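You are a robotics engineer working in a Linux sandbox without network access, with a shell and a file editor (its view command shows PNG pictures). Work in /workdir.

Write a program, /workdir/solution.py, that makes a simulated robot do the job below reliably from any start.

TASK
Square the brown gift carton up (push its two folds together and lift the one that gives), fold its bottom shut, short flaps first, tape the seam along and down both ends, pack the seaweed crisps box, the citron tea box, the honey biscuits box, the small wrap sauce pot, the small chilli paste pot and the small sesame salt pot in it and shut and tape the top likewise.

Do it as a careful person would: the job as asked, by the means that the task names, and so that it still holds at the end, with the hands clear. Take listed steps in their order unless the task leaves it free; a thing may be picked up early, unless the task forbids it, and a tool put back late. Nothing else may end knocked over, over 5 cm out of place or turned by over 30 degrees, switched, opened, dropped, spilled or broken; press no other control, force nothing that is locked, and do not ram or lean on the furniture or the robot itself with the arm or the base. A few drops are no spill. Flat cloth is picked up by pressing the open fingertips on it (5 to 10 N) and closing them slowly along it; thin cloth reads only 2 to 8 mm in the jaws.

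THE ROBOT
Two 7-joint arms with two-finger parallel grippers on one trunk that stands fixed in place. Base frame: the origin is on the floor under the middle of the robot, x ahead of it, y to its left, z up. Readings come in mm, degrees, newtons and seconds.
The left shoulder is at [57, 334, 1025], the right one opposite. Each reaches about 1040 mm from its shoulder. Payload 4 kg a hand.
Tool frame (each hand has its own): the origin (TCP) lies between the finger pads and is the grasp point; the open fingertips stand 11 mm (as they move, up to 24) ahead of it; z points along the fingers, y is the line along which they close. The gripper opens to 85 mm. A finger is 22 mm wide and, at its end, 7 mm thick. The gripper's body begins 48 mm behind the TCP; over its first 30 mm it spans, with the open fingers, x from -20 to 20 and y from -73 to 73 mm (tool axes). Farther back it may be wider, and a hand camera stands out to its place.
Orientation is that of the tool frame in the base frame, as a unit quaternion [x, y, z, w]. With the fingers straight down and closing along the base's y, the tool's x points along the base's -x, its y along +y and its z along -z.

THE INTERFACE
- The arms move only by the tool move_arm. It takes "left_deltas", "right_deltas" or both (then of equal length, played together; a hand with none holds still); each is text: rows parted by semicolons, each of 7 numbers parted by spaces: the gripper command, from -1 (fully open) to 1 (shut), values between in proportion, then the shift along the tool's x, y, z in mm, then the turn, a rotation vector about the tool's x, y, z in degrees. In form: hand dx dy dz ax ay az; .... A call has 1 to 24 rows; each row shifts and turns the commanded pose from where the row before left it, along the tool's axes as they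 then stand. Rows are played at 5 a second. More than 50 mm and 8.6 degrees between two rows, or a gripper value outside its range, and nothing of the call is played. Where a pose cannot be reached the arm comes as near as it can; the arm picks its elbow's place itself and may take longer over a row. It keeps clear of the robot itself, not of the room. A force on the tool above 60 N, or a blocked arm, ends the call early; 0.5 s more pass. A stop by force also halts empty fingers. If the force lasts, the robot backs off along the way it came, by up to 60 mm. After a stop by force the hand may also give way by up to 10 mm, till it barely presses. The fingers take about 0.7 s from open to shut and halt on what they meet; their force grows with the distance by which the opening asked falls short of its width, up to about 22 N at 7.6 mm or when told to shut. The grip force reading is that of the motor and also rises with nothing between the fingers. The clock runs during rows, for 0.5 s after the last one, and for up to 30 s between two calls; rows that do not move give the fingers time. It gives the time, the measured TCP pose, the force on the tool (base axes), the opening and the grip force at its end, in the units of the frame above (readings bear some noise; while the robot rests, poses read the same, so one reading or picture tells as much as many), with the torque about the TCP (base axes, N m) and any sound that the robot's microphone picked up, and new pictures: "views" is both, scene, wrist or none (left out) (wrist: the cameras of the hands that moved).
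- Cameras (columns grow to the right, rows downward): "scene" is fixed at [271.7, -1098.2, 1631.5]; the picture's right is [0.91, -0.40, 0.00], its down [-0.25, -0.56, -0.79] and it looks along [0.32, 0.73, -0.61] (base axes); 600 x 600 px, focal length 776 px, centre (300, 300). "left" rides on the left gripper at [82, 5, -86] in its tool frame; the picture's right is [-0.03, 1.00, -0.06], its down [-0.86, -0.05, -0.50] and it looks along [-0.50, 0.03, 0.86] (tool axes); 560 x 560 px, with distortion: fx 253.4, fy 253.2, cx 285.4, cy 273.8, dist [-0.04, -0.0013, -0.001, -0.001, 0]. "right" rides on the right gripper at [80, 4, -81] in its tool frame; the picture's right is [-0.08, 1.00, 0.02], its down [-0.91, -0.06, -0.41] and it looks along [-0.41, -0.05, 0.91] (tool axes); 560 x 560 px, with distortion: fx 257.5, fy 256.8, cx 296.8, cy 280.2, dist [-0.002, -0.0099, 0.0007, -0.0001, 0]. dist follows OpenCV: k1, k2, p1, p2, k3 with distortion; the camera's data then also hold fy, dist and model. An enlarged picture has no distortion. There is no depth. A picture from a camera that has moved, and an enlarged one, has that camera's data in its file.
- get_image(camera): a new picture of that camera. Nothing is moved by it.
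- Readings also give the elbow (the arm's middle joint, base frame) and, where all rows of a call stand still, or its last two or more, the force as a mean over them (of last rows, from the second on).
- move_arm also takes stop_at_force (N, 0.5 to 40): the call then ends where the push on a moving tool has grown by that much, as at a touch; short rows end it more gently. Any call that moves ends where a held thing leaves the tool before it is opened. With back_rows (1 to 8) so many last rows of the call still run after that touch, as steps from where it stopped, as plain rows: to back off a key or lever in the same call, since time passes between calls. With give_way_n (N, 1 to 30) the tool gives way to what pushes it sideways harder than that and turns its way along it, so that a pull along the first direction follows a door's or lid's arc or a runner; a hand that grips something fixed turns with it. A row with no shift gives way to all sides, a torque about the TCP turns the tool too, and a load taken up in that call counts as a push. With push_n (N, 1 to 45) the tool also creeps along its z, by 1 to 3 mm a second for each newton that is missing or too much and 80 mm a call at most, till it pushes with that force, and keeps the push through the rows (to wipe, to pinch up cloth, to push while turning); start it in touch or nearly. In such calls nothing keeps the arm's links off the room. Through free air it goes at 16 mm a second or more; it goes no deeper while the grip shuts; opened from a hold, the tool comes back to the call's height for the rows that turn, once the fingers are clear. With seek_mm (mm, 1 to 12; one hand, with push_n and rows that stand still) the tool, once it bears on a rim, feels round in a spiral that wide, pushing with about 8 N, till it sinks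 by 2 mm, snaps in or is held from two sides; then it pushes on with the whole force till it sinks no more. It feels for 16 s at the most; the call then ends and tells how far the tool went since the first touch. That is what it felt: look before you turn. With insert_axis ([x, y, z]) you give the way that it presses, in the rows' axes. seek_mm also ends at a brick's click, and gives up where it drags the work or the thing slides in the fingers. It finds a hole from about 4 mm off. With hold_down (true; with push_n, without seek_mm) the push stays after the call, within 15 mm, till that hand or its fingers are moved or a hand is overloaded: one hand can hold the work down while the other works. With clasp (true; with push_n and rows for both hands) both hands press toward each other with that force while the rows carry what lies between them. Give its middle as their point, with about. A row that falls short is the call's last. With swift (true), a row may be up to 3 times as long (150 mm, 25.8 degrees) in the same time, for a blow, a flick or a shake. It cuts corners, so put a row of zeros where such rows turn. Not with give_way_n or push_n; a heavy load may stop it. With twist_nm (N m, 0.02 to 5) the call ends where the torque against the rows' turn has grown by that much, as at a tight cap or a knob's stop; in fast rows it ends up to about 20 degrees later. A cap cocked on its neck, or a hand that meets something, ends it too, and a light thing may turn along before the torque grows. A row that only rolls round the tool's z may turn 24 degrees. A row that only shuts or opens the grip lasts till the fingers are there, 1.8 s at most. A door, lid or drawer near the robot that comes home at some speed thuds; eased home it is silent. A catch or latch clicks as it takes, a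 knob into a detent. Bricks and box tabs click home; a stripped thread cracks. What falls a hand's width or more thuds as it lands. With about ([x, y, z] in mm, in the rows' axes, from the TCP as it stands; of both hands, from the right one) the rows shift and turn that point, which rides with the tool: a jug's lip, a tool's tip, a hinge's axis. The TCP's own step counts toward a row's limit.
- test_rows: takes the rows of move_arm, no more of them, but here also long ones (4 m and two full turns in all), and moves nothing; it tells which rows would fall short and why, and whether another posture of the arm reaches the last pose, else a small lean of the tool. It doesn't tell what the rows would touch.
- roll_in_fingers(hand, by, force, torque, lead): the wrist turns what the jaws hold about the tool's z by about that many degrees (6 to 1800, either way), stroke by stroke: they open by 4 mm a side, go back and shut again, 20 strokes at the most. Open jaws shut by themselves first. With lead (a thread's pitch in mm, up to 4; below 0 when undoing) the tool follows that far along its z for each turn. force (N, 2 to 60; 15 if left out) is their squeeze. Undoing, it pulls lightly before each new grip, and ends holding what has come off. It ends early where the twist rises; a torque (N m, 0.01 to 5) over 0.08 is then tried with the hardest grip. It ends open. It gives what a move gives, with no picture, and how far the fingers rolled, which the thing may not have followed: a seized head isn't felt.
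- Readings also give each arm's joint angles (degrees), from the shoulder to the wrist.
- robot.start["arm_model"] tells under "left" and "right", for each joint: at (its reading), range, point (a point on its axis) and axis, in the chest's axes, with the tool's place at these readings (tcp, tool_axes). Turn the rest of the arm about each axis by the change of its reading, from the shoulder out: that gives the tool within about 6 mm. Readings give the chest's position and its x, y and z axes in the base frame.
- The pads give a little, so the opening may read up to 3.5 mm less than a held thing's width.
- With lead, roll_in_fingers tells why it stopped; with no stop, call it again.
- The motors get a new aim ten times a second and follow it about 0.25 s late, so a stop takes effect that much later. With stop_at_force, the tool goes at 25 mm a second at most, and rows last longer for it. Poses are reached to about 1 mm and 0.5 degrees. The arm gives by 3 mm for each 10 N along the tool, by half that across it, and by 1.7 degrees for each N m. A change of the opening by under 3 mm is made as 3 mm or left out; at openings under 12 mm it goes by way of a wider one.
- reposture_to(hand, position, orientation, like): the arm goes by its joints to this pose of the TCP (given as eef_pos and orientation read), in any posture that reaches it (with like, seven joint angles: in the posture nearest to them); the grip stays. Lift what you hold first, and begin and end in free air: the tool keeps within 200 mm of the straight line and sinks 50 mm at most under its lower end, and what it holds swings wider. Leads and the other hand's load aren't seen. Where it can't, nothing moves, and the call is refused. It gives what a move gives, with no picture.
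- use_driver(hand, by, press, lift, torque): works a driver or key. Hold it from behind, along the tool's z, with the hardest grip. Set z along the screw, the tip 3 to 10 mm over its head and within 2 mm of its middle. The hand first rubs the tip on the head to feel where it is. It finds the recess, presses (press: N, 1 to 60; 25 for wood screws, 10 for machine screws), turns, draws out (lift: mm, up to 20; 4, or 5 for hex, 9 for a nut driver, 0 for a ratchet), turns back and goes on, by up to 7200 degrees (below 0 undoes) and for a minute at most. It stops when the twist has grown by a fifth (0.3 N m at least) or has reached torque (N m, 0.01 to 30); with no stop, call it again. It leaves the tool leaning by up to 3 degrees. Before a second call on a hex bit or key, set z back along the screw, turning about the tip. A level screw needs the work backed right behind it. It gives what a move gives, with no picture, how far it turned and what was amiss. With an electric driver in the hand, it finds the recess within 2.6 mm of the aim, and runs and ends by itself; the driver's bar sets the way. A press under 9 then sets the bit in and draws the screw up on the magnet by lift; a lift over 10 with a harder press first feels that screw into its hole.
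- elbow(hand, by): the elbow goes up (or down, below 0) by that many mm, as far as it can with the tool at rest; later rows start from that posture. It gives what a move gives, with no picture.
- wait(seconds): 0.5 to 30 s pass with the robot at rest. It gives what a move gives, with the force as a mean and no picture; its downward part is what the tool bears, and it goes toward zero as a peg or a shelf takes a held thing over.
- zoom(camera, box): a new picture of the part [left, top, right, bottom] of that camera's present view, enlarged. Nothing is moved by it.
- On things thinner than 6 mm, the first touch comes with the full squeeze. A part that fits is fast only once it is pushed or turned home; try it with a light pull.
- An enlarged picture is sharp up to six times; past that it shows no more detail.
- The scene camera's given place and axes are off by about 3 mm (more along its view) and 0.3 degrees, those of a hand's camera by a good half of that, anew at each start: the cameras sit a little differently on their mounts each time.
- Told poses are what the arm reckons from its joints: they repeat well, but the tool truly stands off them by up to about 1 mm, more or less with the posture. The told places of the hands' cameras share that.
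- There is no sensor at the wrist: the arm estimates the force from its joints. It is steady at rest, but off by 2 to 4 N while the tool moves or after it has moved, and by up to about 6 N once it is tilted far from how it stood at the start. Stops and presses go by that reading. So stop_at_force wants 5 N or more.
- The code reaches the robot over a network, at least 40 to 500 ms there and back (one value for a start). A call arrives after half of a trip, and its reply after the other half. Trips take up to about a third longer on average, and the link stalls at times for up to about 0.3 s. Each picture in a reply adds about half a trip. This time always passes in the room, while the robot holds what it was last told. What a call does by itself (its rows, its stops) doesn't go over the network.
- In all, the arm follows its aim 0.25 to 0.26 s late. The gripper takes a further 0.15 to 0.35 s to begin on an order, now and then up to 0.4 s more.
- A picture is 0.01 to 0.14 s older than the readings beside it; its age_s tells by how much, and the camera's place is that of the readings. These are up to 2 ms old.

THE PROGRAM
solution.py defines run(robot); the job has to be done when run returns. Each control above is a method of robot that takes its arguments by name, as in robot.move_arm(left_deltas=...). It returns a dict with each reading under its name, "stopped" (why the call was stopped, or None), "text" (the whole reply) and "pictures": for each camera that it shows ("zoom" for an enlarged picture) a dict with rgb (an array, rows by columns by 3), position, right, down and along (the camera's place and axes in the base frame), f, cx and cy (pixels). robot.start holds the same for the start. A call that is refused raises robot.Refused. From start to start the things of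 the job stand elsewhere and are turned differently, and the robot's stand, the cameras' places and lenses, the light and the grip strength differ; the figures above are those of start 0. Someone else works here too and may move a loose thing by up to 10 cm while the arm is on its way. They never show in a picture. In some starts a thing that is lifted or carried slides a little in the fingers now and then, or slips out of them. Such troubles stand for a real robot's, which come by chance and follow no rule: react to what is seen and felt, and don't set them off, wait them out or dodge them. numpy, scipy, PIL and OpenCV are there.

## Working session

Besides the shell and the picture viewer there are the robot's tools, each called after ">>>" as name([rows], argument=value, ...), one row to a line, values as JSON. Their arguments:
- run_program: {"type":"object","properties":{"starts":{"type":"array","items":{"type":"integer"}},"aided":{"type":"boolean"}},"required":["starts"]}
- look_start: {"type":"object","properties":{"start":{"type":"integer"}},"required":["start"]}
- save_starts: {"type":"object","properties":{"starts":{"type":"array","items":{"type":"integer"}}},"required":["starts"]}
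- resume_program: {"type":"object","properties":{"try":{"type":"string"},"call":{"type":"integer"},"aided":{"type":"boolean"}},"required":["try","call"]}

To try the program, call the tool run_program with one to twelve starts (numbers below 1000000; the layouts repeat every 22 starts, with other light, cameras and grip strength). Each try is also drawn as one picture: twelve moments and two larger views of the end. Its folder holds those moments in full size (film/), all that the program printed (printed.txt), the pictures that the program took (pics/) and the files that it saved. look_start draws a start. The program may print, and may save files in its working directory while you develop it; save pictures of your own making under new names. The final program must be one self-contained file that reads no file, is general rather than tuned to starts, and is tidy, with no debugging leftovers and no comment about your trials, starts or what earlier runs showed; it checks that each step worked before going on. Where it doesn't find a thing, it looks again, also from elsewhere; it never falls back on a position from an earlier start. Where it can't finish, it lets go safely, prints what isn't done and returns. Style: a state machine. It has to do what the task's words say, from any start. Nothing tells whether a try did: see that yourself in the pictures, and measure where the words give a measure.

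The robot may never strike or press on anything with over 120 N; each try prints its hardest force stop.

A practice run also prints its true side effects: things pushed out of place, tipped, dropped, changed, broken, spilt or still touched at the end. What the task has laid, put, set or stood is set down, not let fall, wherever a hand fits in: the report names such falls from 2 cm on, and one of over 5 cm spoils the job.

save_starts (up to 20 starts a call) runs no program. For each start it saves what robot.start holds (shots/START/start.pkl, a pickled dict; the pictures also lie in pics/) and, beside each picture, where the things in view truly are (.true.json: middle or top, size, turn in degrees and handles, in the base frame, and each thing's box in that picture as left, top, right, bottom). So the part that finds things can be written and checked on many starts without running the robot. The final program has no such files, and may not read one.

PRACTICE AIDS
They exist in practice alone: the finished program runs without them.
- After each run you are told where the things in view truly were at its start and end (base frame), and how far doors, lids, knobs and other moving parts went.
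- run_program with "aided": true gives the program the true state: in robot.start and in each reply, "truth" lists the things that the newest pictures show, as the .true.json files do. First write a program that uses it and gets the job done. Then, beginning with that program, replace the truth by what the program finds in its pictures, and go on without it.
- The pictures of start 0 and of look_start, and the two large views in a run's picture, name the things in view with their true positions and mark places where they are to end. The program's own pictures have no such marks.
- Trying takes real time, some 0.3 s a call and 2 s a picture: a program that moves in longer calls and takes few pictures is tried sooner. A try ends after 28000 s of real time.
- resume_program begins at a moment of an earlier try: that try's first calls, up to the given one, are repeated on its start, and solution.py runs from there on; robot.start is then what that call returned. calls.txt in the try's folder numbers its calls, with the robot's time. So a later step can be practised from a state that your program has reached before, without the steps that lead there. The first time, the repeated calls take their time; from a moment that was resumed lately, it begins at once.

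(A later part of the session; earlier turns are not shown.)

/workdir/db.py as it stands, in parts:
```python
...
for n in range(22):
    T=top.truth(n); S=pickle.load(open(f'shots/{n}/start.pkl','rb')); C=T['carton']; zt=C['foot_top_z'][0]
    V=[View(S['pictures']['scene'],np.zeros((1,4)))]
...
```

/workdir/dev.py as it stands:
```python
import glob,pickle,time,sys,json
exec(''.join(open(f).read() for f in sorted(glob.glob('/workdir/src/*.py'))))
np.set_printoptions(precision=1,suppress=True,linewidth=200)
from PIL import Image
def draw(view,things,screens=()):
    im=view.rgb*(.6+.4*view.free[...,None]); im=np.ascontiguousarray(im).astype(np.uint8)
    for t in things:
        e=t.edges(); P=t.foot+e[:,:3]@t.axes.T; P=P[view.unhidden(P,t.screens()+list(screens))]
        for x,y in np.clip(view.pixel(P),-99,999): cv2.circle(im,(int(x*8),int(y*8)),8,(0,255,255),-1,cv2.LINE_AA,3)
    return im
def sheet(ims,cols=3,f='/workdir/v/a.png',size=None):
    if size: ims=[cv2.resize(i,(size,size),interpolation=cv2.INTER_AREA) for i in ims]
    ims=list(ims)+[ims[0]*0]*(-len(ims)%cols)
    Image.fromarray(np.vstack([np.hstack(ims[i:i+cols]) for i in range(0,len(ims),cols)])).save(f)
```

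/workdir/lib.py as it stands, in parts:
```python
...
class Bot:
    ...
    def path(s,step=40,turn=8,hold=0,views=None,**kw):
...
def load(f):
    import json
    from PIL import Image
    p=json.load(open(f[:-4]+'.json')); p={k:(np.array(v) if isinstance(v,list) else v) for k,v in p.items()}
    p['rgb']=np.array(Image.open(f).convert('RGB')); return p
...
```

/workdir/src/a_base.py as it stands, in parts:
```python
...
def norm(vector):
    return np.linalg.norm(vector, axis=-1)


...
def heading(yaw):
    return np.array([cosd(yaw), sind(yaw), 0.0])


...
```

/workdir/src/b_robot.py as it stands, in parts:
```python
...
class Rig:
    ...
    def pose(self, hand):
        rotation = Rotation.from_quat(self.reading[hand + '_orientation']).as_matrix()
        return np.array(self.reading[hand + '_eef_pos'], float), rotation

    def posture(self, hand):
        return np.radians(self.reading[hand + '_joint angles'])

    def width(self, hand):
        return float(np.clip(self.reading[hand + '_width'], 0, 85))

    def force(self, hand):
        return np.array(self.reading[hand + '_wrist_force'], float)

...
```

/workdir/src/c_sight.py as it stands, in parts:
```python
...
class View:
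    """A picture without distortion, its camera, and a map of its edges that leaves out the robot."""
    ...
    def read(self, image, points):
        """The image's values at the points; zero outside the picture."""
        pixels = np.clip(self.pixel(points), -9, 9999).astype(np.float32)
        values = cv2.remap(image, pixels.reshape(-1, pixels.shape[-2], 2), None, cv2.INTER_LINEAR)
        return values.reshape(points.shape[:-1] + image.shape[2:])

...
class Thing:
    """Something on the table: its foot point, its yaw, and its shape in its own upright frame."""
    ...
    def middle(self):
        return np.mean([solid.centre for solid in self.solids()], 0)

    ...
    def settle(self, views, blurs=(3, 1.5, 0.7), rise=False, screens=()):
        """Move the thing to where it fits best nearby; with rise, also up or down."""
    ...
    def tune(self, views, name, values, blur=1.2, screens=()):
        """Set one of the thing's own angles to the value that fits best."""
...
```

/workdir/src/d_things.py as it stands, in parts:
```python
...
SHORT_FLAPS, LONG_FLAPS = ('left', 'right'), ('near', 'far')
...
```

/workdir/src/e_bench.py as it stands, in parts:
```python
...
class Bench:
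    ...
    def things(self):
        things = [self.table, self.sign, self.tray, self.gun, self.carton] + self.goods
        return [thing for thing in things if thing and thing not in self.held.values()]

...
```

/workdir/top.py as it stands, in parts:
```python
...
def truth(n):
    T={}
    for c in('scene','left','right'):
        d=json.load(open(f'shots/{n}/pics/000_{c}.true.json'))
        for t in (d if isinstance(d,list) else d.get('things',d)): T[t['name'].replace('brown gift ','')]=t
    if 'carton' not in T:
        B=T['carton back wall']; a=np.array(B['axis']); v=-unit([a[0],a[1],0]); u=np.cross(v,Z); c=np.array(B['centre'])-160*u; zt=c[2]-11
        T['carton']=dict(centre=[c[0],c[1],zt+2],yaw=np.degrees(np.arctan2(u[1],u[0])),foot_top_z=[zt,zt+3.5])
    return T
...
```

```bash
cd /workdir; python3 - <<'E'
s=open('src/c_sight.py').read()
s=s.rstrip('\n')+'''

    def refine(self, views):
        """Fit the thing's own angles, if it has any."""


'''
open('src/c_sight.py','w').write(s)
s=open('src/d_things.py').read()
s=s.rstrip('\n')+'''

    def refine(self, views):
        for swing in (15, 4, 2):
            self.tune(views, 'corner', self.angle['corner'] + np.linspace(-swing, swing, 9), max(swing / 5, 1))
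            for side in SHORT_FLAPS + LONG_FLAPS:
                self.tune(views, side, self.angle[side] + np.array([0, -1, 1, -2, 2]) * min(swing / 2, 2))
            self.settle(views, (max(swing / 5, 1), 1))


'''
open('src/d_things.py','w').write(s)
E
cat > harness.py <<'E'
# dev harness: logging, overlays, checkpoints
from dev import *
import dev,traceback
T0=time.time(); N=[0]; TRUTH={}; FRESH=[]; SPENT=Counter()
def log(*a): print(*a,file=open('log.txt','a'))
_call=Rig.call
def call(s,name,**k):
    t=time.time()
    try: r=_call(s,name,**k)
    except s.robot.Refused as e: log('   REFUSED',name,k.get('hand'),str(e)[:200]); raise
    finally: N[0]+=1; SPENT[name]+=time.time()-t
    line=[f'{x.name}:{x.lineno}' for x in traceback.extract_stack() if 'f_job' in x.filename or 'solution' in x.filename][-1:]
    heard=[l for l in r['text'].split('\n') if l.startswith('heard')]
    hs=[h for h in HANDS if h+'_deltas' in k or k.get('hand')==h]
    print(N[0],name[:4],*line,*[f"{h[0]} p{s.pose(h)[0]} lag{s.lag(h) if name=='move_arm' else ''} F{s.force(h)} w{s.width(h):.1f} q{np.degrees(s.posture(h)).round().astype(int)}" for h in hs],*heard,r.get('stopped') or '',file=open('moves.txt','a'))
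    if heard: log('  ',N[0],*line,*heard)
    if r.get('truth') and name=='zoom':
        FRESH[:]=[t['name'].replace('brown gift ','') for t in r['truth']]; TRUTH.update(zip(FRESH,r['truth']))
    return r
Rig.call=call
_vi=View.__init__
def vi(s,p,b): _vi(s,p,b); s.raw=(p,b); s.n=N[0]
View.__init__=vi
def angles(): return ' '.join(''.join(w[0] for w in k.split()[1:3])+'=%g'%TRUTH[k]['now'] for k in sorted(FRESH,key=lambda k:k.split()[:0:-1]) if abs(TRUTH[k].get('now',0))>1.5 and 'back wall' not in k)
def error(t):
    if not FRESH: return ''
    if isinstance(t,Carton):
        for a,b in(('carton left wall','carton right wall'),('carton','carton back wall')):
            if a in FRESH and b in FRESH: return 'err %s '%(t.middle()-(np.array(TRUTH[a]['centre'])+TRUTH[b]['centre'])/2)+angles()
        return angles()
    if isinstance(t,FlatCarton) and 'carton' in FRESH: C=TRUTH['carton']; return 'err %s'%(t.foot-C['centre']-80*heading(C['yaw'])+2*UP)
    C=[TRUTH[k] for k in FRESH if k.endswith(t.NAME) and 'goal' not in k]
    if C: C=min(C,key=lambda c:norm(t.foot-c['centre'])); return 'err %s %.0f'%(t.foot-[*C['centre'][:2],C['foot_top_z'][0]],(t.yaw-C['yaw']+90)%180-90)
    return ''
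VIEWS=[]; _view=Rig.view
def view(s,*a): VIEWS.append(_view(s,*a)); return VIEWS[-1]
Rig.view=view
def keep(tag,things,before=None):
    if VIEWS:
        sheet([draw(v,things) for v in VIEWS],len(VIEWS),'o_%03d_%s.jpg'%(N[0],tag))
        pickle.dump(([v.raw for v in VIEWS],things,before,{k:TRUTH[k] for k in FRESH}),open('v_%03d_%s.pkl'%(N[0],tag),'wb'))
    VIEWS.clear()
def say(tag,t): log('  ',N[0],tag,t.NAME,t.foot,'%.1f'%t.yaw,'s=%.2f'%t.score,*['%s=%.0f'%(k[0],v) for k,v in t.angle.items() if abs(v)>1.5],error(t))
LAST=[None]; _seek=Thing.seek
def seek(s,*a,**k): LAST[0]=s; return _seek(s,*a,**k)
Thing.seek=seek
def wrap(name):
    f=getattr(Bench,name)
    def g(s,t,*a,**k):
        VIEWS.clear(); before=deepcopy(t); r=None
        try: r=f(s,t,*a,**k); return r
        finally: o=r if isinstance(r,Thing) else LAST[0]; say(name,o); keep(name,[o],before)
    setattr(Bench,name,g)
wrap('locate'); wrap('confirm')
def restore(robot,folder,n):
    job,state=pickle.load(open(f'/workdir/runs/{folder}/ck_{n:03d}.pkl','rb')); job.rig.robot=robot; N[0]=n; return job,state
def checkpoint(job,state):
    robot,job.rig.robot=job.rig.robot,None; pickle.dump((job,state),open('ck_%03d.pkl'%N[0],'wb')); job.rig.robot=robot
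    log(N[0],state.upper(),'t=%.0f real=%.0f'%(job.rig.reading['time'],time.time()-T0))
def steps_of(robot,resume=None,count=99,state=None):
    job,st=restore(robot,*resume) if resume else (Job(robot),'survey'); state=state or st
    try:
        while state and count:
            checkpoint(job,state); count-=1; was=state
            try: state=getattr(job,state)()
            finally:
                if was=='survey':
                    for t in job.things(): say('survey',t)
                keep(was,job.things())
        checkpoint(job,state or 'end')
    except Exception as e: log('FAILED',N[0],repr(e),[f'{x.name}:{x.lineno}' for x in traceback.extract_tb(e.__traceback__)][1:])
    log({k:round(v) for k,v in SPENT.items()})
    return job
E
cat > solution.py <<'E'
import sys; sys.path.insert(0,'/workdir')
from harness import *
def run(robot): steps_of(robot)
E
```

```text
(no output)
```

>>> run_program(starts=[19], aided=true)

```text
start 19: the program ran to its end; ended at 90 s after 36 calls; force stops 0; side effects: none; picture: runs/030_start19/film.png
truly, at the start (base frame, mm): brown gift carton middle [670.0, -205.0, 732.0], turned -111.0 degrees; seaweed crisps box middle [623.0, 172.0, 752.0], turned 11.0 degrees; brown gift carton inside top [633.0, -190.0, 814.0], turned -111.0 degrees; citron tea box middle [643.0, 3.0, 752.0], turned -6.0 degrees; honey biscuits box middle [629.0, 98.0, 752.0], turned 166.0 degrees; small wrap sauce pot middle [702.0, 169.0, 752.0], turned -91.0 degrees; small chilli paste pot middle [706.0, 86.0, 752.0], turned -53.0 degrees; small sesame salt pot middle [735.0, 21.0, 752.0], turned 173.0 degrees; brown gift carton front bottom flap middle [590.0, -174.0, 732.0], turned to 0.0 degrees (shut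 90.0, open 0.0); brown gift carton left bottom flap middle [602.0, -152.0, 739.0], turned to 0.0 degrees (shut 90.0, open 0.0); brown gift carton back bottom flap middle [532.0, -323.0, 742.0], turned to 0.0 degrees (shut 90.0, open 0.0); brown gift carton right bottom flap middle [527.0, -348.0, 735.0], turned to -0.0 degrees (shut 90.0, open 0.0); brown gift carton left wall middle [679.0, -181.0, 739.0], turned to 2.0 degrees (shut 90.0, open 0.0); brown gift carton back wall middle [613.0, -354.0, 742.0], turned to 178.0 degrees (shut 90.0, open 0.0); brown gift carton left top flap middle [756.0, -211.0, 739.0], turned to 0.0 degrees (shut 90.0, open 0.0); brown gift carton front top flap middle [751.0, -236.0, 732.0], turned to 0.0 degrees (shut 90.0, open 0.0)
truly, at the end (base frame, mm): brown gift carton middle [650.0, -258.0, 732.0], turned -111.0 degrees; seaweed crisps box middle [623.0, 172.0, 752.0], turned 11.0 degrees; brown gift carton inside top [613.0, -244.0, 814.0], turned -111.0 degrees; citron tea box middle [643.0, 3.0, 752.0], turned -6.0 degrees; honey biscuits box middle [629.0, 98.0, 752.0], turned 166.0 degrees; small wrap sauce pot middle [702.0, 169.0, 752.0], turned -91.0 degrees; small chilli paste pot middle [706.0, 86.0, 752.0], turned -53.0 degrees; small sesame salt pot middle [735.0, 21.0, 752.0], turned 173.0 degrees; brown gift carton back wall middle [597.0, -395.0, 800.0], turned to 156.4 degrees (shut 90.0, open 0.0); brown gift carton left wall middle [662.0, -227.0, 768.0], turned to 23.6 degrees (shut 90.0, open 0.0); brown gift carton back bottom flap middle [517.0, -364.0, 800.0], turned to 0.0 degrees (shut 90.0, open 0.0); brown gift carton back top flap middle [678.0, -425.0, 800.0], turned to 0.0 degrees (shut 90.0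, open 0.0); brown gift carton left bottom flap middle [585.0, -198.0, 768.0], turned to 0.0 degrees (shut 90.0, open 0.0); brown gift carton left top flap middle [739.0, -257.0, 768.0], turned to 0.0 degrees (shut 90.0, open 0.0); brown gift carton front bottom flap middle [569.0, -227.0, 732.0], turned to 0.0 degrees (shut 90.0, open 0.0); brown gift carton front top flap middle [731.0, -289.0, 732.0], turned to 0.0 degrees (shut 90.0, open 0.0)
truly, parts that move: brown gift carton front bottom flap turns from 90 (shut) to 0 (open) degrees: 0 at the start, 0 to 0 on the way, 0 at the end; brown gift carton left bottom flap turns from 90 (shut) to 0 (open) degrees: 0 at the start, 0 to 0 on the way, 0 at the end; brown gift carton back bottom flap turns from 90 (shut) to 0 (open) degrees: 0 at the start, 0 to 0 on the way, 0 at the end; brown gift carton right bottom flap turns from 90 (shut) to 0 (open) degrees: -0 at the start, -0 to -0 on the way, -0 at the end; brown gift carton left wall turns from 90 (shut) to 0 (open) degrees: 2 at the start, 2 to 72.7 on the way, 23.6 at the end; brown gift carton back wall turns from 90 (shut) to 0 (open) degrees: 178 at the start, 107.3 to 178 on the way, 156.4 at the end; brown gift carton left top flap turns from 90 (shut) to 0 (open) degrees: 0 at the start, 0 to 0 on the way, 0 at the end; brown gift carton front top flap turns from 90 (shut) to 0 (open) degrees: 0 at the start, 0 to 0 on the way, 0 at the end
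```

```bash
cd /workdir; cat runs/030*/log.txt; tail -1 runs/030*/calls.txt
```

```text
0 SURVEY t=0 real=0
   12 survey table [ 495.7 -290.1  732.3] -1.9 s=0.59 
   12 survey instruction board [ 979.3 -144.7  732.3] -109.0 s=0.34 
   12 survey tray [664.5  96.8 732.3] 7.5 s=0.52 err [0.5 0.8 2.3] 1
   12 survey tape gun [ 737.4 -547.   732.3] 1.2 s=0.40 
   12 survey flat carton [ 643.2 -280.2  732.3] -111.2 s=0.53 err [ 1.8 -0.5  2.3]
   12 survey pot [736.9  22.3 736.3] 15.3 s=0.57 err [1.9 1.3 2.3] 22
   12 survey pot [707.5  87.  736.3] 3.7 s=0.55 err [1.5 1.  2.3] 57
   12 survey pot [703.  169.8 736.3] -2.1 s=0.54 err [1.  0.8 2.3] 89
   12 survey box [630.8  98.5 736.3] -13.7 s=0.65 err [1.8 0.5 2.3] 0
   12 survey box [645.2   4.  736.3] -5.9 s=0.65 err [2.2 1.  2.3] 0
   12 survey box [625.  172.3 736.3] 10.7 s=0.64 err [2.  0.3 2.3] -0
12 MAKE_ROOM t=29 real=30
12 OPEN_UP t=29 real=33
   18 confirm flat carton [ 642.3 -276.2  732.3] -110.6 s=0.26 err [1.  3.5 2.3]
31 INSPECT t=79 real=105
   34 locate flat carton [ 629.7 -310.3  729.4] -111.4 s=0.25 err [ 8.3 22.4 -0.6]
34 MAKE_ROOM t=84 real=111
   36 confirm flat carton [ 648.2 -339.5  729.4] -110.9 s=0.21 err [26.9 -6.8 -0.6]
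FAILED 36 Trouble('the flat carton is not where it was') ['make_room:100', 'g:51', 'confirm:101']
{'reposture_to': 37, 'zoom': 6, 'move_arm': 62}
36 89.9 s zoom
```

```bash
cd /workdir && ls && wc -l src/*.py dev.py harness.py dry.py
```

```text
__pycache__
db.pkl
db.py
dev.py
dry.py
harness.py
last.sh
lib.py
mont.py
pics
runs
shots
solution.py
src
start0
t1.py
tab.py
top.py
tp.py
v
  135 src/a_base.py
  328 src/b_robot.py
  176 src/c_sight.py
  193 src/d_things.py
  138 src/e_bench.py
  475 src/f_job.py
   16 dev.py
   73 harness.py
   67 dry.py
 1601 total
```

```bash
cd /workdir && cat src/a_base.py src/b_robot.py
```

```text
"""Square up a flat gift carton, shut and tape its bottom, pack six goods, shut and tape its top.

Lengths are in mm and angles in degrees. A pose is a pair (position, rotation matrix) in the base frame.
Everything is found with the hand cameras, by fitting the edges of simple models to their pictures.
"""
from collections import Counter, namedtuple
from copy import deepcopy
from itertools import product

import cv2
import numpy as np
from scipy.spatial.transform import Rotation

HANDS = ('left', 'right')
SIDE = {'left': -1, 'right': 1}
OTHER = {'left': 'right', 'right': 'left'}
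X, Y, UP = np.eye(3)


class Trouble(Exception):
    """A step did not come off."""


# ---------------------------------------------------------------- geometry

Solid = namedtuple('Solid', 'centre axes half')


def sind(angle):
    return np.sin(np.radians(angle))


def cosd(angle):
    return np.cos(np.radians(angle))


def norm(vector):
    return np.linalg.norm(vector, axis=-1)


def unit(vector):
    vector = np.asarray(vector, float)
    return vector / norm(vector)[..., None]


def turn(axis, angle):
    return Rotation.from_rotvec(unit(axis) * np.radians(angle)).as_matrix()


def heading(yaw):
    return np.array([cosd(yaw), sind(yaw), 0.0])


def yaw_of(vector):
    return np.degrees(np.arctan2(vector[1], vector[0]))


def frame(z, x):
    """The rotation with this z axis whose x axis is as near to x as can be."""
    z = unit(z)
    x = unit(x - (x @ z) * z)
    return np.column_stack([x, np.cross(z, x), z])


def leaning(toward, tilt, roll=0):
    """Fingers down, with the hand leaning one way; without roll its camera is on the other side."""
    return frame(-UP * cosd(tilt) - toward * sind(tilt), UP * sind(tilt) - toward * cosd(tilt)) @ turn(UP, roll)


def steps(start, end, step):
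    """Evenly spaced values from start to end, both included."""
    return np.linspace(start, end, 1 + max(1, int(np.ceil(abs(end - start) / step))))


def block(centre, size, axes=np.eye(3)):
    return Solid(np.asarray(centre, float), axes, np.asarray(size, float) / 2)


def placed(solids, position, axes):
    return [Solid(position + axes @ s.centre, axes @ s.axes, s.half) for s in solids]


def carried(balls, positions, rotations):
    """Balls (x, y, z, radius) of a moving frame, in the base frame at each of its poses."""
    centres = balls[:, :3] @ np.swapaxes(rotations, -1, -2) + np.asarray(positions)[..., None, :]
    return np.concatenate([centres, np.broadcast_to(balls[:, 3:], centres.shape[:-1] + (1,))], -1)


def gap_to_solids(balls, solids):
    """The least gap, up to 150, for each set of balls."""
    gap, centres = np.full(balls.shape[:-2], 150.0), balls.reshape(-1, 4)[:, :3]
    low, high, reach = centres.min(0), centres.max(0), 150 + balls[..., 3].max()
    for solid in solids:
        if norm(solid.centre - np.clip(solid.centre, low, high)) > reach + norm(solid.half):
            continue
        outside = np.abs((balls[..., :3] - solid.centre) @ solid.axes) - solid.half
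        distance = norm(np.maximum(outside, 0)) + np.minimum(outside.max(-1), 0)
        gap = np.minimum(gap, (distance - balls[..., 3]).min(-1))
    return gap


def gap_to_balls(balls, others):
    a, b = balls[..., :3], others[:, :3]
    distance = np.sqrt(np.abs((a * a).sum(-1)[..., None] + (b * b).sum(-1) - 2 * a @ b.T))
    return (distance - balls[..., 3:] - others[:, 3]).min((-1, -2))


def pose_change(a, b):
    """Shift and rotation vector (degrees) that lead from pose a to pose b, in the axes of a."""
    return a[1].T @ (b[0] - a[0]), np.degrees(Rotation.from_matrix(a[1].T @ b[1]).as_rotvec())


def fill_in(paths, step, twist):
    """Subdivide equally long lists of poses in step with each other; their first poses are left out."""
    filled = [[] for _ in paths]
    for i in range(len(paths[0]) - 1):
        changes = [pose_change(path[i], path[i + 1]) for path in paths]
        count = max(1, int(np.ceil(max(max(norm(d) / step, norm(r) / twist) for d, r in changes))))
        shares = np.arange(1, count + 1)[:, None] / count
        for out, path, (shift, spin) in zip(filled, paths, changes):
            position, axes = path[i]
            spins = Rotation.from_rotvec(np.radians(spin) * shares).as_matrix()
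            out += zip(position + shares * (axes @ shift), axes @ spins)
    return filled


def shifted(pose, offset):
    return pose[0] + offset, pose[1]


def backed(pose, distance):
    """The pose drawn back along its own z axis."""
    return shifted(pose, -distance * pose[1][:, 2])


# ---------------------------------------------------------------- the robot

EYE = np.array([81, 4, -83])
NO_BALLS = np.empty((0, 4))
WORST_MERIT = -70


def fingertip(width):
    """How far the fingertips stand ahead of the TCP at this opening."""
    return np.sqrt(57.15 ** 2 - (width / 2 - 5) ** 2) - 32.6


def touching(point, axes, push, width=0):
    """The pose in which the fingertips, centred on the point, reach just as far as it along the push."""
    lead = 11 * abs(axes[:, 0] @ push) + (width / 2 + 7) * abs(axes[:, 1] @ push)
    return point - lead * push - fingertip(width) * axes[:, 2], axes


def hand_balls(width):
    """Balls that fill the gripper, its camera and the wrist, in the tool frame."""
    pad, tip = width / 2, fingertip(width)
    knuckle, joint = np.array([pad + 25, tip - 50]), np.array([55 + pad / 6, -63 - 0.565 * pad])
    half = [(x, pad + 3.5, tip - 3.5, 3.5) for x in (-7.5, 7.5)]
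    half += [(x, pad + 6.5, tip - back, 6.5) for x in (-4.5, 4.5) for back in (12, 22, 32)]
    half += [(x, *place, 8) for x in (-7, 7) for place in np.linspace(knuckle, joint, 4)]
    half += [(0, pad + 14, tip - 44, 11), (0, 18, -68, 20), (0, 35, -85, 20), (45, 20, -156, 28)]
    half += [(-41, 8, -94, 13), (-41, 8, -112, 13)]
    middle = [(0, 0, -108, 38), (85, 0, -101, 22), (62, 0, -132, 18), (58, 0, -156, 24)]
    middle += [(0, 0, -back, 47) for back in (150, 190, 230, 270)]
    return np.array(half + [(x, -y, z, r) for x, y, z, r in half] + middle, float)


class Arm:
    """Kinematics of one arm; postures are rows of joint angles in radians."""

    def __init__(self, model, chest):
        self.rest = np.radians(model['at'])
        self.low, self.high = np.radians(model['range']).T
        self.low[:3], self.high[[0, 2]] = np.radians([-130, -30, -140]), np.radians([130, 140])
        self.points, self.tcp = np.array(model['point']) + chest, np.array(model['tcp']) + chest
        self.axes, self.shoulder = unit(model['axis']), self.points[1]
        self.tool = Rotation.from_matrix(np.array(model['tool_axes']).T).as_matrix()
        self.cross = np.array([np.cross(np.eye(3), axis) for axis in self.axes])

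    def stretch(self, pose):
        """By how much the wrist would lie beyond the arm's reach."""
        return norm(pose[0] - 310 * pose[1][..., 2] - self.shoulder) - 728

    def forward(self, postures):
        """Tool positions, tool rotations, joint places and joint axes."""
        change = (np.atleast_2d(postures) - self.rest)[..., None, None]
        spins = np.eye(3) + np.sin(change) * self.cross + (1 - np.cos(change)) * (self.cross @ self.cross)
        rotation, offset = np.tile(np.eye(3), (len(change), 1, 1)), 0.0
        places, axes = np.empty((2, len(change), 7, 3))
        for i in range(7):
            places[:, i], axes[:, i] = rotation @ self.points[i] + offset, rotation @ self.axes[i]
            rotation = rotation @ spins[:, i]
            offset = places[:, i] - rotation @ self.points[i]
        return rotation @ self.tcp + offset, rotation @ self.tool, places, axes

    def solve(self, postures, pose, rounds):
        """Draw the postures to the pose; gives them and how far each falls short."""
        for left in range(rounds, -1, -1):
            tool, rotation, places, axes = self.forward(postures)
            spin = Rotation.from_matrix(pose[1] @ rotation.transpose(0, 2, 1)).as_rotvec()
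            error = np.hstack([(pose[0] - tool) / 300, spin])
            if not left or norm(error).max() < 1e-3:
                return postures, 300 * norm(error)
            jacobian = np.concatenate([np.cross(axes, tool[:, None] - places) / 300, axes], 2)
            damped = jacobian.transpose(0, 2, 1) @ jacobian + 2e-3 * np.eye(6)
            move = (jacobian @ np.linalg.solve(damped, error[..., None]))[..., 0]
            postures = postures + move * np.minimum(1, 0.5 / (np.abs(move).max(1, keepdims=True) + 1e-9))

    def ease(self, postures, short):
        """Degrees to spare before a joint's end, a stretched elbow, a straight wrist or a low elbow."""
        spare = np.degrees(np.minimum(postures - self.low, self.high - postures)).min(1)
        elbow_height = self.forward(postures)[2][:, 3, 2] - self.shoulder[2]
        bends = np.degrees(np.abs(postures))
        spare = np.min([spare, bends[:, 3] - 15, bends[:, 5] + 5, (elbow_height + 40) / 6], 0)
        return np.where(short < 3, np.minimum(spare, 30), -50 - short)

    def follow(self, poses, seeds=None):
        """Ways of the joints through the poses, and the ease of each, the easiest first."""
        if seeds is None:
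            seeds = np.random.default_rng(0).uniform([-1.5, .2, -1.5, .5, -3, -2, -3], [1.5, 1.4, 1.5, 2.2, 3, 2, 3], (90, 7))
        postures, short = self.solve(np.atleast_2d(seeds), poses[0], 35)
        postures = (postures + np.pi) % (2 * np.pi) - np.pi
        ease = self.ease(postures, short)
        keep = np.argsort(-ease)[:max(1, (ease > 0).sum())]
        ways, ease = [postures[keep]], ease[keep]
        for pose in fill_in([poses], 50, 14)[0]:
            postures, short = self.solve(ways[-1], pose, 5)
            ways.append(postures)
            ease = np.minimum(ease, self.ease(postures, short))
        order = np.argsort(-ease)
        return np.stack(ways, 1)[order], ease[order]

    def balls(self, postures, hand):
        """Balls that fill the arm and the hand at each posture."""
        tool, rotation, places, _ = self.forward(postures)
        links = np.concatenate([np.linspace(places[:, a], places[:, b], 7, axis=1) for a, b in ((1, 3), (3, 5))], 1)
        links = np.concatenate([links, np.full(links.shape[:2] + (1,), 56.0)], 2)
        return np.concatenate([links, carried(hand, tool, rotation)], 1)


class Rig:
    """The two arms: what they were told, what they read, and how they get about."""

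    def __init__(self, robot):
        self.robot, self.start, self.reading, self.heard = robot, robot.start, dict(robot.start), ''
        chest = np.array(robot.start['chest position'])
        self.arm = {h: Arm(robot.start['arm_model'][h], chest) for h in HANDS}
        self.trunk = block(chest - 500 * UP, (300, 900, 960))
        self.aim = {h: self.pose(h) for h in HANDS}
        self.opening = {h: self.width(h) for h in HANDS}
        self.load = dict.fromkeys(HANDS, NO_BALLS)

    def call(self, name, **arguments):
        reply = getattr(self.robot, name)(**arguments)
        self.reading.update(reply)
        self.heard += ' '.join(line for line in reply['text'].split('\n') if line.startswith('heard'))
        return reply

    def pose(self, hand):
        rotation = Rotation.from_quat(self.reading[hand + '_orientation']).as_matrix()
        return np.array(self.reading[hand + '_eef_pos'], float), rotation

    def posture(self, hand):
        return np.radians(self.reading[hand + '_joint angles'])

    def width(self, hand):
        return float(np.clip(self.reading[hand + '_width'], 0, 85))

    def force(self, hand):
        return np.array(self.reading[hand + '_wrist_force'], float)

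    def lag(self, hand, point=np.zeros(3)):
        """How far a point of the tool is held back from its aim: a fine measure of contact."""
        (position, axes), (aim, aim_axes) = self.pose(hand), self.aim[hand]
        return position + axes @ point - aim - aim_axes @ point

    def hand(self, hand):
        return np.vstack([hand_balls(self.width(hand)), self.load[hand]])

    def balls(self, hand):
        return self.arm[hand].balls(self.posture(hand), self.hand(hand))[0]

    def swept(self, hand, poses, seeds=None):
        """Balls that fill the arm all along the poses."""
        way = self.arm[hand].follow(poses, seeds)[0][0]
        picks = np.unique(np.linspace(0, len(way) - 1, 6).astype(int))
        return self.arm[hand].balls(way[picks], self.hand(hand)).reshape(-1, 4)

    def move(self, paths, step=25, twist=7, rest=0, stop_at_force=None):
        """Lead the hands through their lists of poses, by at most step and twist a row.

        With stop_at_force it tells whether the move ended at a touch; any other early end is a Trouble.
        """
        filled = fill_in([[self.aim[h]] + list(path) for h, path in paths.items()], step, twist)
        filled = [path + path[-1:] * rest for path in filled]
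        for first in range(0, len(filled[0]), 24):
            arguments = {'stop_at_force': stop_at_force} if stop_at_force else {}
            for hand, path in zip(paths, filled):
                rows = []
                for pose in path[first:first + 24]:
                    row = (1 - self.opening[hand] / 42.5, *np.concatenate(pose_change(self.aim[hand], pose)))
                    rows.append(' '.join('%.4f' % value for value in row))
                    self.aim[hand] = pose
                arguments[hand + '_deltas'] = ';'.join(rows)
            reply = self.call('move_arm', **arguments)
            why = reply['stopped'] or ('out of reach' in reply['text'] and 'a pose was out of reach')
            if why:
                touched = 'as was asked' in why
                self.aim.update({h: self.pose(h) for h in (paths if touched else HANDS)})
                if not touched:
                    raise Trouble(why)
                return True
        return False

    def go(self, hand, *poses, **options):
        return self.move({hand: poses}, **options)

    def shift(self, hand, offset, **options):
        return self.go(hand, shifted(self.aim[hand], offset), **options)

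    def touch(self, hand, offset, force=7):
        """Feel along the offset; gives the pose at the touch."""
        if not self.shift(hand, offset, step=2.5, stop_at_force=force):
            raise Trouble('the %s hand felt nothing where it should have' % hand)
        return self.pose(hand)

    def bear(self, hand, push, depth, point=np.zeros(3)):
        """Push on till the tool is held back by that depth, which takes one or two newtons a millimetre."""
        for _ in range(7):
            missing = depth + self.lag(hand, point) @ push
            if abs(missing) < 1:
                return
            self.shift(hand, missing * push, step=3)
        raise Trouble('the %s hand finds nothing to press on' % hand)

    def jaws(self, **widths):
        widths = {h: width for h, width in widths.items() if abs(width - self.opening[h]) > 0.5}
        if widths:
            self.opening.update(widths)
            self.move({h: [self.aim[h]] for h in widths})

    def wait(self, seconds):
        self.call('wait', seconds=seconds)

    def room(self, hand, postures, solids):
        """The arm's least distance from the solids, the trunk and the other arm at each posture."""
        balls = self.arm[hand].balls(postures, self.hand(hand))
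        trunk = gap_to_solids(balls[:, 5:], [self.trunk])
        return np.min([gap_to_solids(balls, solids), trunk, gap_to_balls(balls, self.balls(OTHER[hand])) - 10], 0)

    def best(self, hand, way, ranges, solids, width=0, wanted=12, others=None, fussy=2):
        """The arguments for way() that give the clearest and easiest poses, and their merit (0 at best).

        Each range lists the values of one argument, the preferred ones first.
        """
        arm, rated = self.arm[hand], []
        balls = np.vstack([hand_balls(width), self.load[hand]])
        for ranked in product(*map(enumerate, ranges)):
            ranks, choice = zip(*ranked)
            poses = way(*choice)
            if max(map(arm.stretch, poses)) < 0:
                swept = carried(balls, *map(np.array, zip(*poses[:1] + fill_in([poses], 15, 10)[0])))
                gap = gap_to_solids(swept, solids).min()
                gap = gap if others is None else min(gap, gap_to_balls(swept, others).min() - 10)
                rated.append((2 * min(gap - wanted, 0) + 8 * min(gap, 0) - fussy * sum(ranks), choice, poses))
        winner = None, -np.inf
        for merit, choice, poses in sorted(rated, key=lambda entry: -entry[0])[:25]:
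            if merit > max(winner[1] + 1, -90):
                ways, ease = arm.follow(poses)
                if others is not None and ease[0] > 0:
                    ease = [min(e, gap_to_balls(arm.balls(w[::2], NO_BALLS), others).min() - 15) for w, e in zip(ways, ease)]
                merit += min(max(ease) - 18, 0)
                if max(ease) > 1 and merit > winner[1]:
                    winner = choice, merit
        return winner

    def approach(self, hand, poses, solids, others=None):
        """Bring the hand to the first pose, in a posture from which it can go through the others."""
        arm, now = self.arm[hand], self.posture(hand)
        ways, ease = arm.follow(poses)
        ways, ease = ways[ease > 0], ease[ease > 0]
        others = self.balls(OTHER[hand]) if others is None else others
        if len(ways):
            room = np.array([gap_to_balls(arm.balls(way[::2], NO_BALLS), others).min() for way in ways])
            elbow = arm.forward(ways[:, 0])[2][:, 3, 2]
            merit = np.minimum(ease, 22) + np.minimum(room, 70) / 2 + elbow / 40 - 2 * np.abs(ways[:, 0] - now).max(1)
            for margin, i in product((30, 12), np.argsort(-merit)[:9:3]):
                way = self.free_way(hand, now, ways[i, 0], solids, margin)
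                if way is not None and self.travel(hand, way, poses[0]):
                    return
        raise Trouble('the %s hand finds no free way to its work' % hand)

    def free_way(self, hand, start, goal, solids, margin):
        """Postures that lead from start to goal and keep the margin, except close to either end."""
        arm, ends = self.arm[hand], np.array([start, goal])
        room_at_ends = self.room(hand, ends, solids)

        def leg(a, b):
            return np.linspace(a, b, 3 + int(np.abs(a - b).max() / 0.06))

        def clear(postures):
            needed = (room_at_ends - 3 + 2 * margin * np.abs(postures[:, None] - ends).max(2)).min(1)
            return self.room(hand, postures, solids) >= np.minimum(needed, margin)

        scatter = np.random.default_rng(0).normal(size=(120, 7)) * np.linspace(0, 0.7, 120)[:, None]
        shares = np.resize((0.5, 0.5, 0.1, 0.9), 120)[:, None]
        vias = np.clip(start + shares * (goal - start) + scatter, arm.low + 0.1, arm.high - 0.1)
        firsts, lasts = [], []
        for via in vias[clear(vias)]:
            first, last = clear(leg(start, via)).all(), clear(leg(via, goal)).all()
            if first and last:
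                return np.vstack([leg(start, via)[:-1], leg(via, goal)])
            firsts, lasts = firsts + [via] * int(first), lasts + [via] * int(last)
        for a, b in product(firsts[:6], lasts[:6]):
            if clear(leg(a, b)).all():
                return np.vstack([leg(start, a)[:-1], leg(a, b)[:-1], leg(b, goal)])
        return None

    def travel(self, hand, way, pose):
        """Go along a way of the joints to the pose; tells whether the robot took it."""
        tool, rotation = self.arm[hand].forward(way)[:2]
        tool[-1], rotation[-1] = pose
        for i in self.waypoints(way, tool):
            try:
                reply = self.call('reposture_to', hand=hand, position=tool[i].tolist(), like=np.degrees(way[i]).tolist(),
                                  orientation=Rotation.from_matrix(rotation[i]).as_quat().tolist())
            except self.robot.Refused:
                return False
            self.aim[hand] = self.pose(hand) if reply['stopped'] else (tool[i], rotation[i])
            if reply['stopped']:
                raise Trouble(reply['stopped'])
        return True

    @staticmethod
    def waypoints(way, tool):
        """Cut a way into pieces that are straight for the joints and nearly so for the tool."""
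        first = 0
        for i in range(2, len(way)):
            bend = np.abs(np.linspace(way[first], way[i], i + 1 - first) - way[first:i + 1]).max()
            stray = norm(np.linspace(tool[first], tool[i], i + 1 - first) - tool[first:i + 1]).max()
            sag = min(tool[first, 2], tool[i, 2]) - tool[first:i + 1, 2].min()
            if bend > 0.01 or stray > 140 or sag > 30:
                first = i - 1
                yield first
        yield len(way) - 1

    def view(self, hand, centre=None, radius=0):
        """A picture from the hand's camera, enlarged to what lies within the radius of the centre."""
        lens = self.start['pictures'][hand]
        box = [0, 0, *lens['rgb'].shape[1::-1]]
        if centre is not None:
            position, axes = self.pose(hand)
            start = Rotation.from_quat(self.start[hand + '_orientation']).as_matrix()
            ray = start @ axes.T @ (centre - position) + self.start[hand + '_eef_pos'] - lens['position']
            depth = max(ray @ lens['along'], 1)
            half = int(np.clip(lens['f'] * radius * norm(ray) / depth ** 2, 50, box[2] / 2))
            spot = lens['f'] * np.array([ray @ lens['right'], ray @ lens['down']]) / depth + (lens['cx'], lens['cy'])
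            column, row = np.clip(spot, half, box[2] - half).astype(int).tolist()
            box = [column - half, row - half, column + half, row + half]
        picture = self.call('zoom', camera=hand, box=box)['pictures']['zoom']
        return View(picture, np.vstack([self.balls(h) for h in HANDS]))
```

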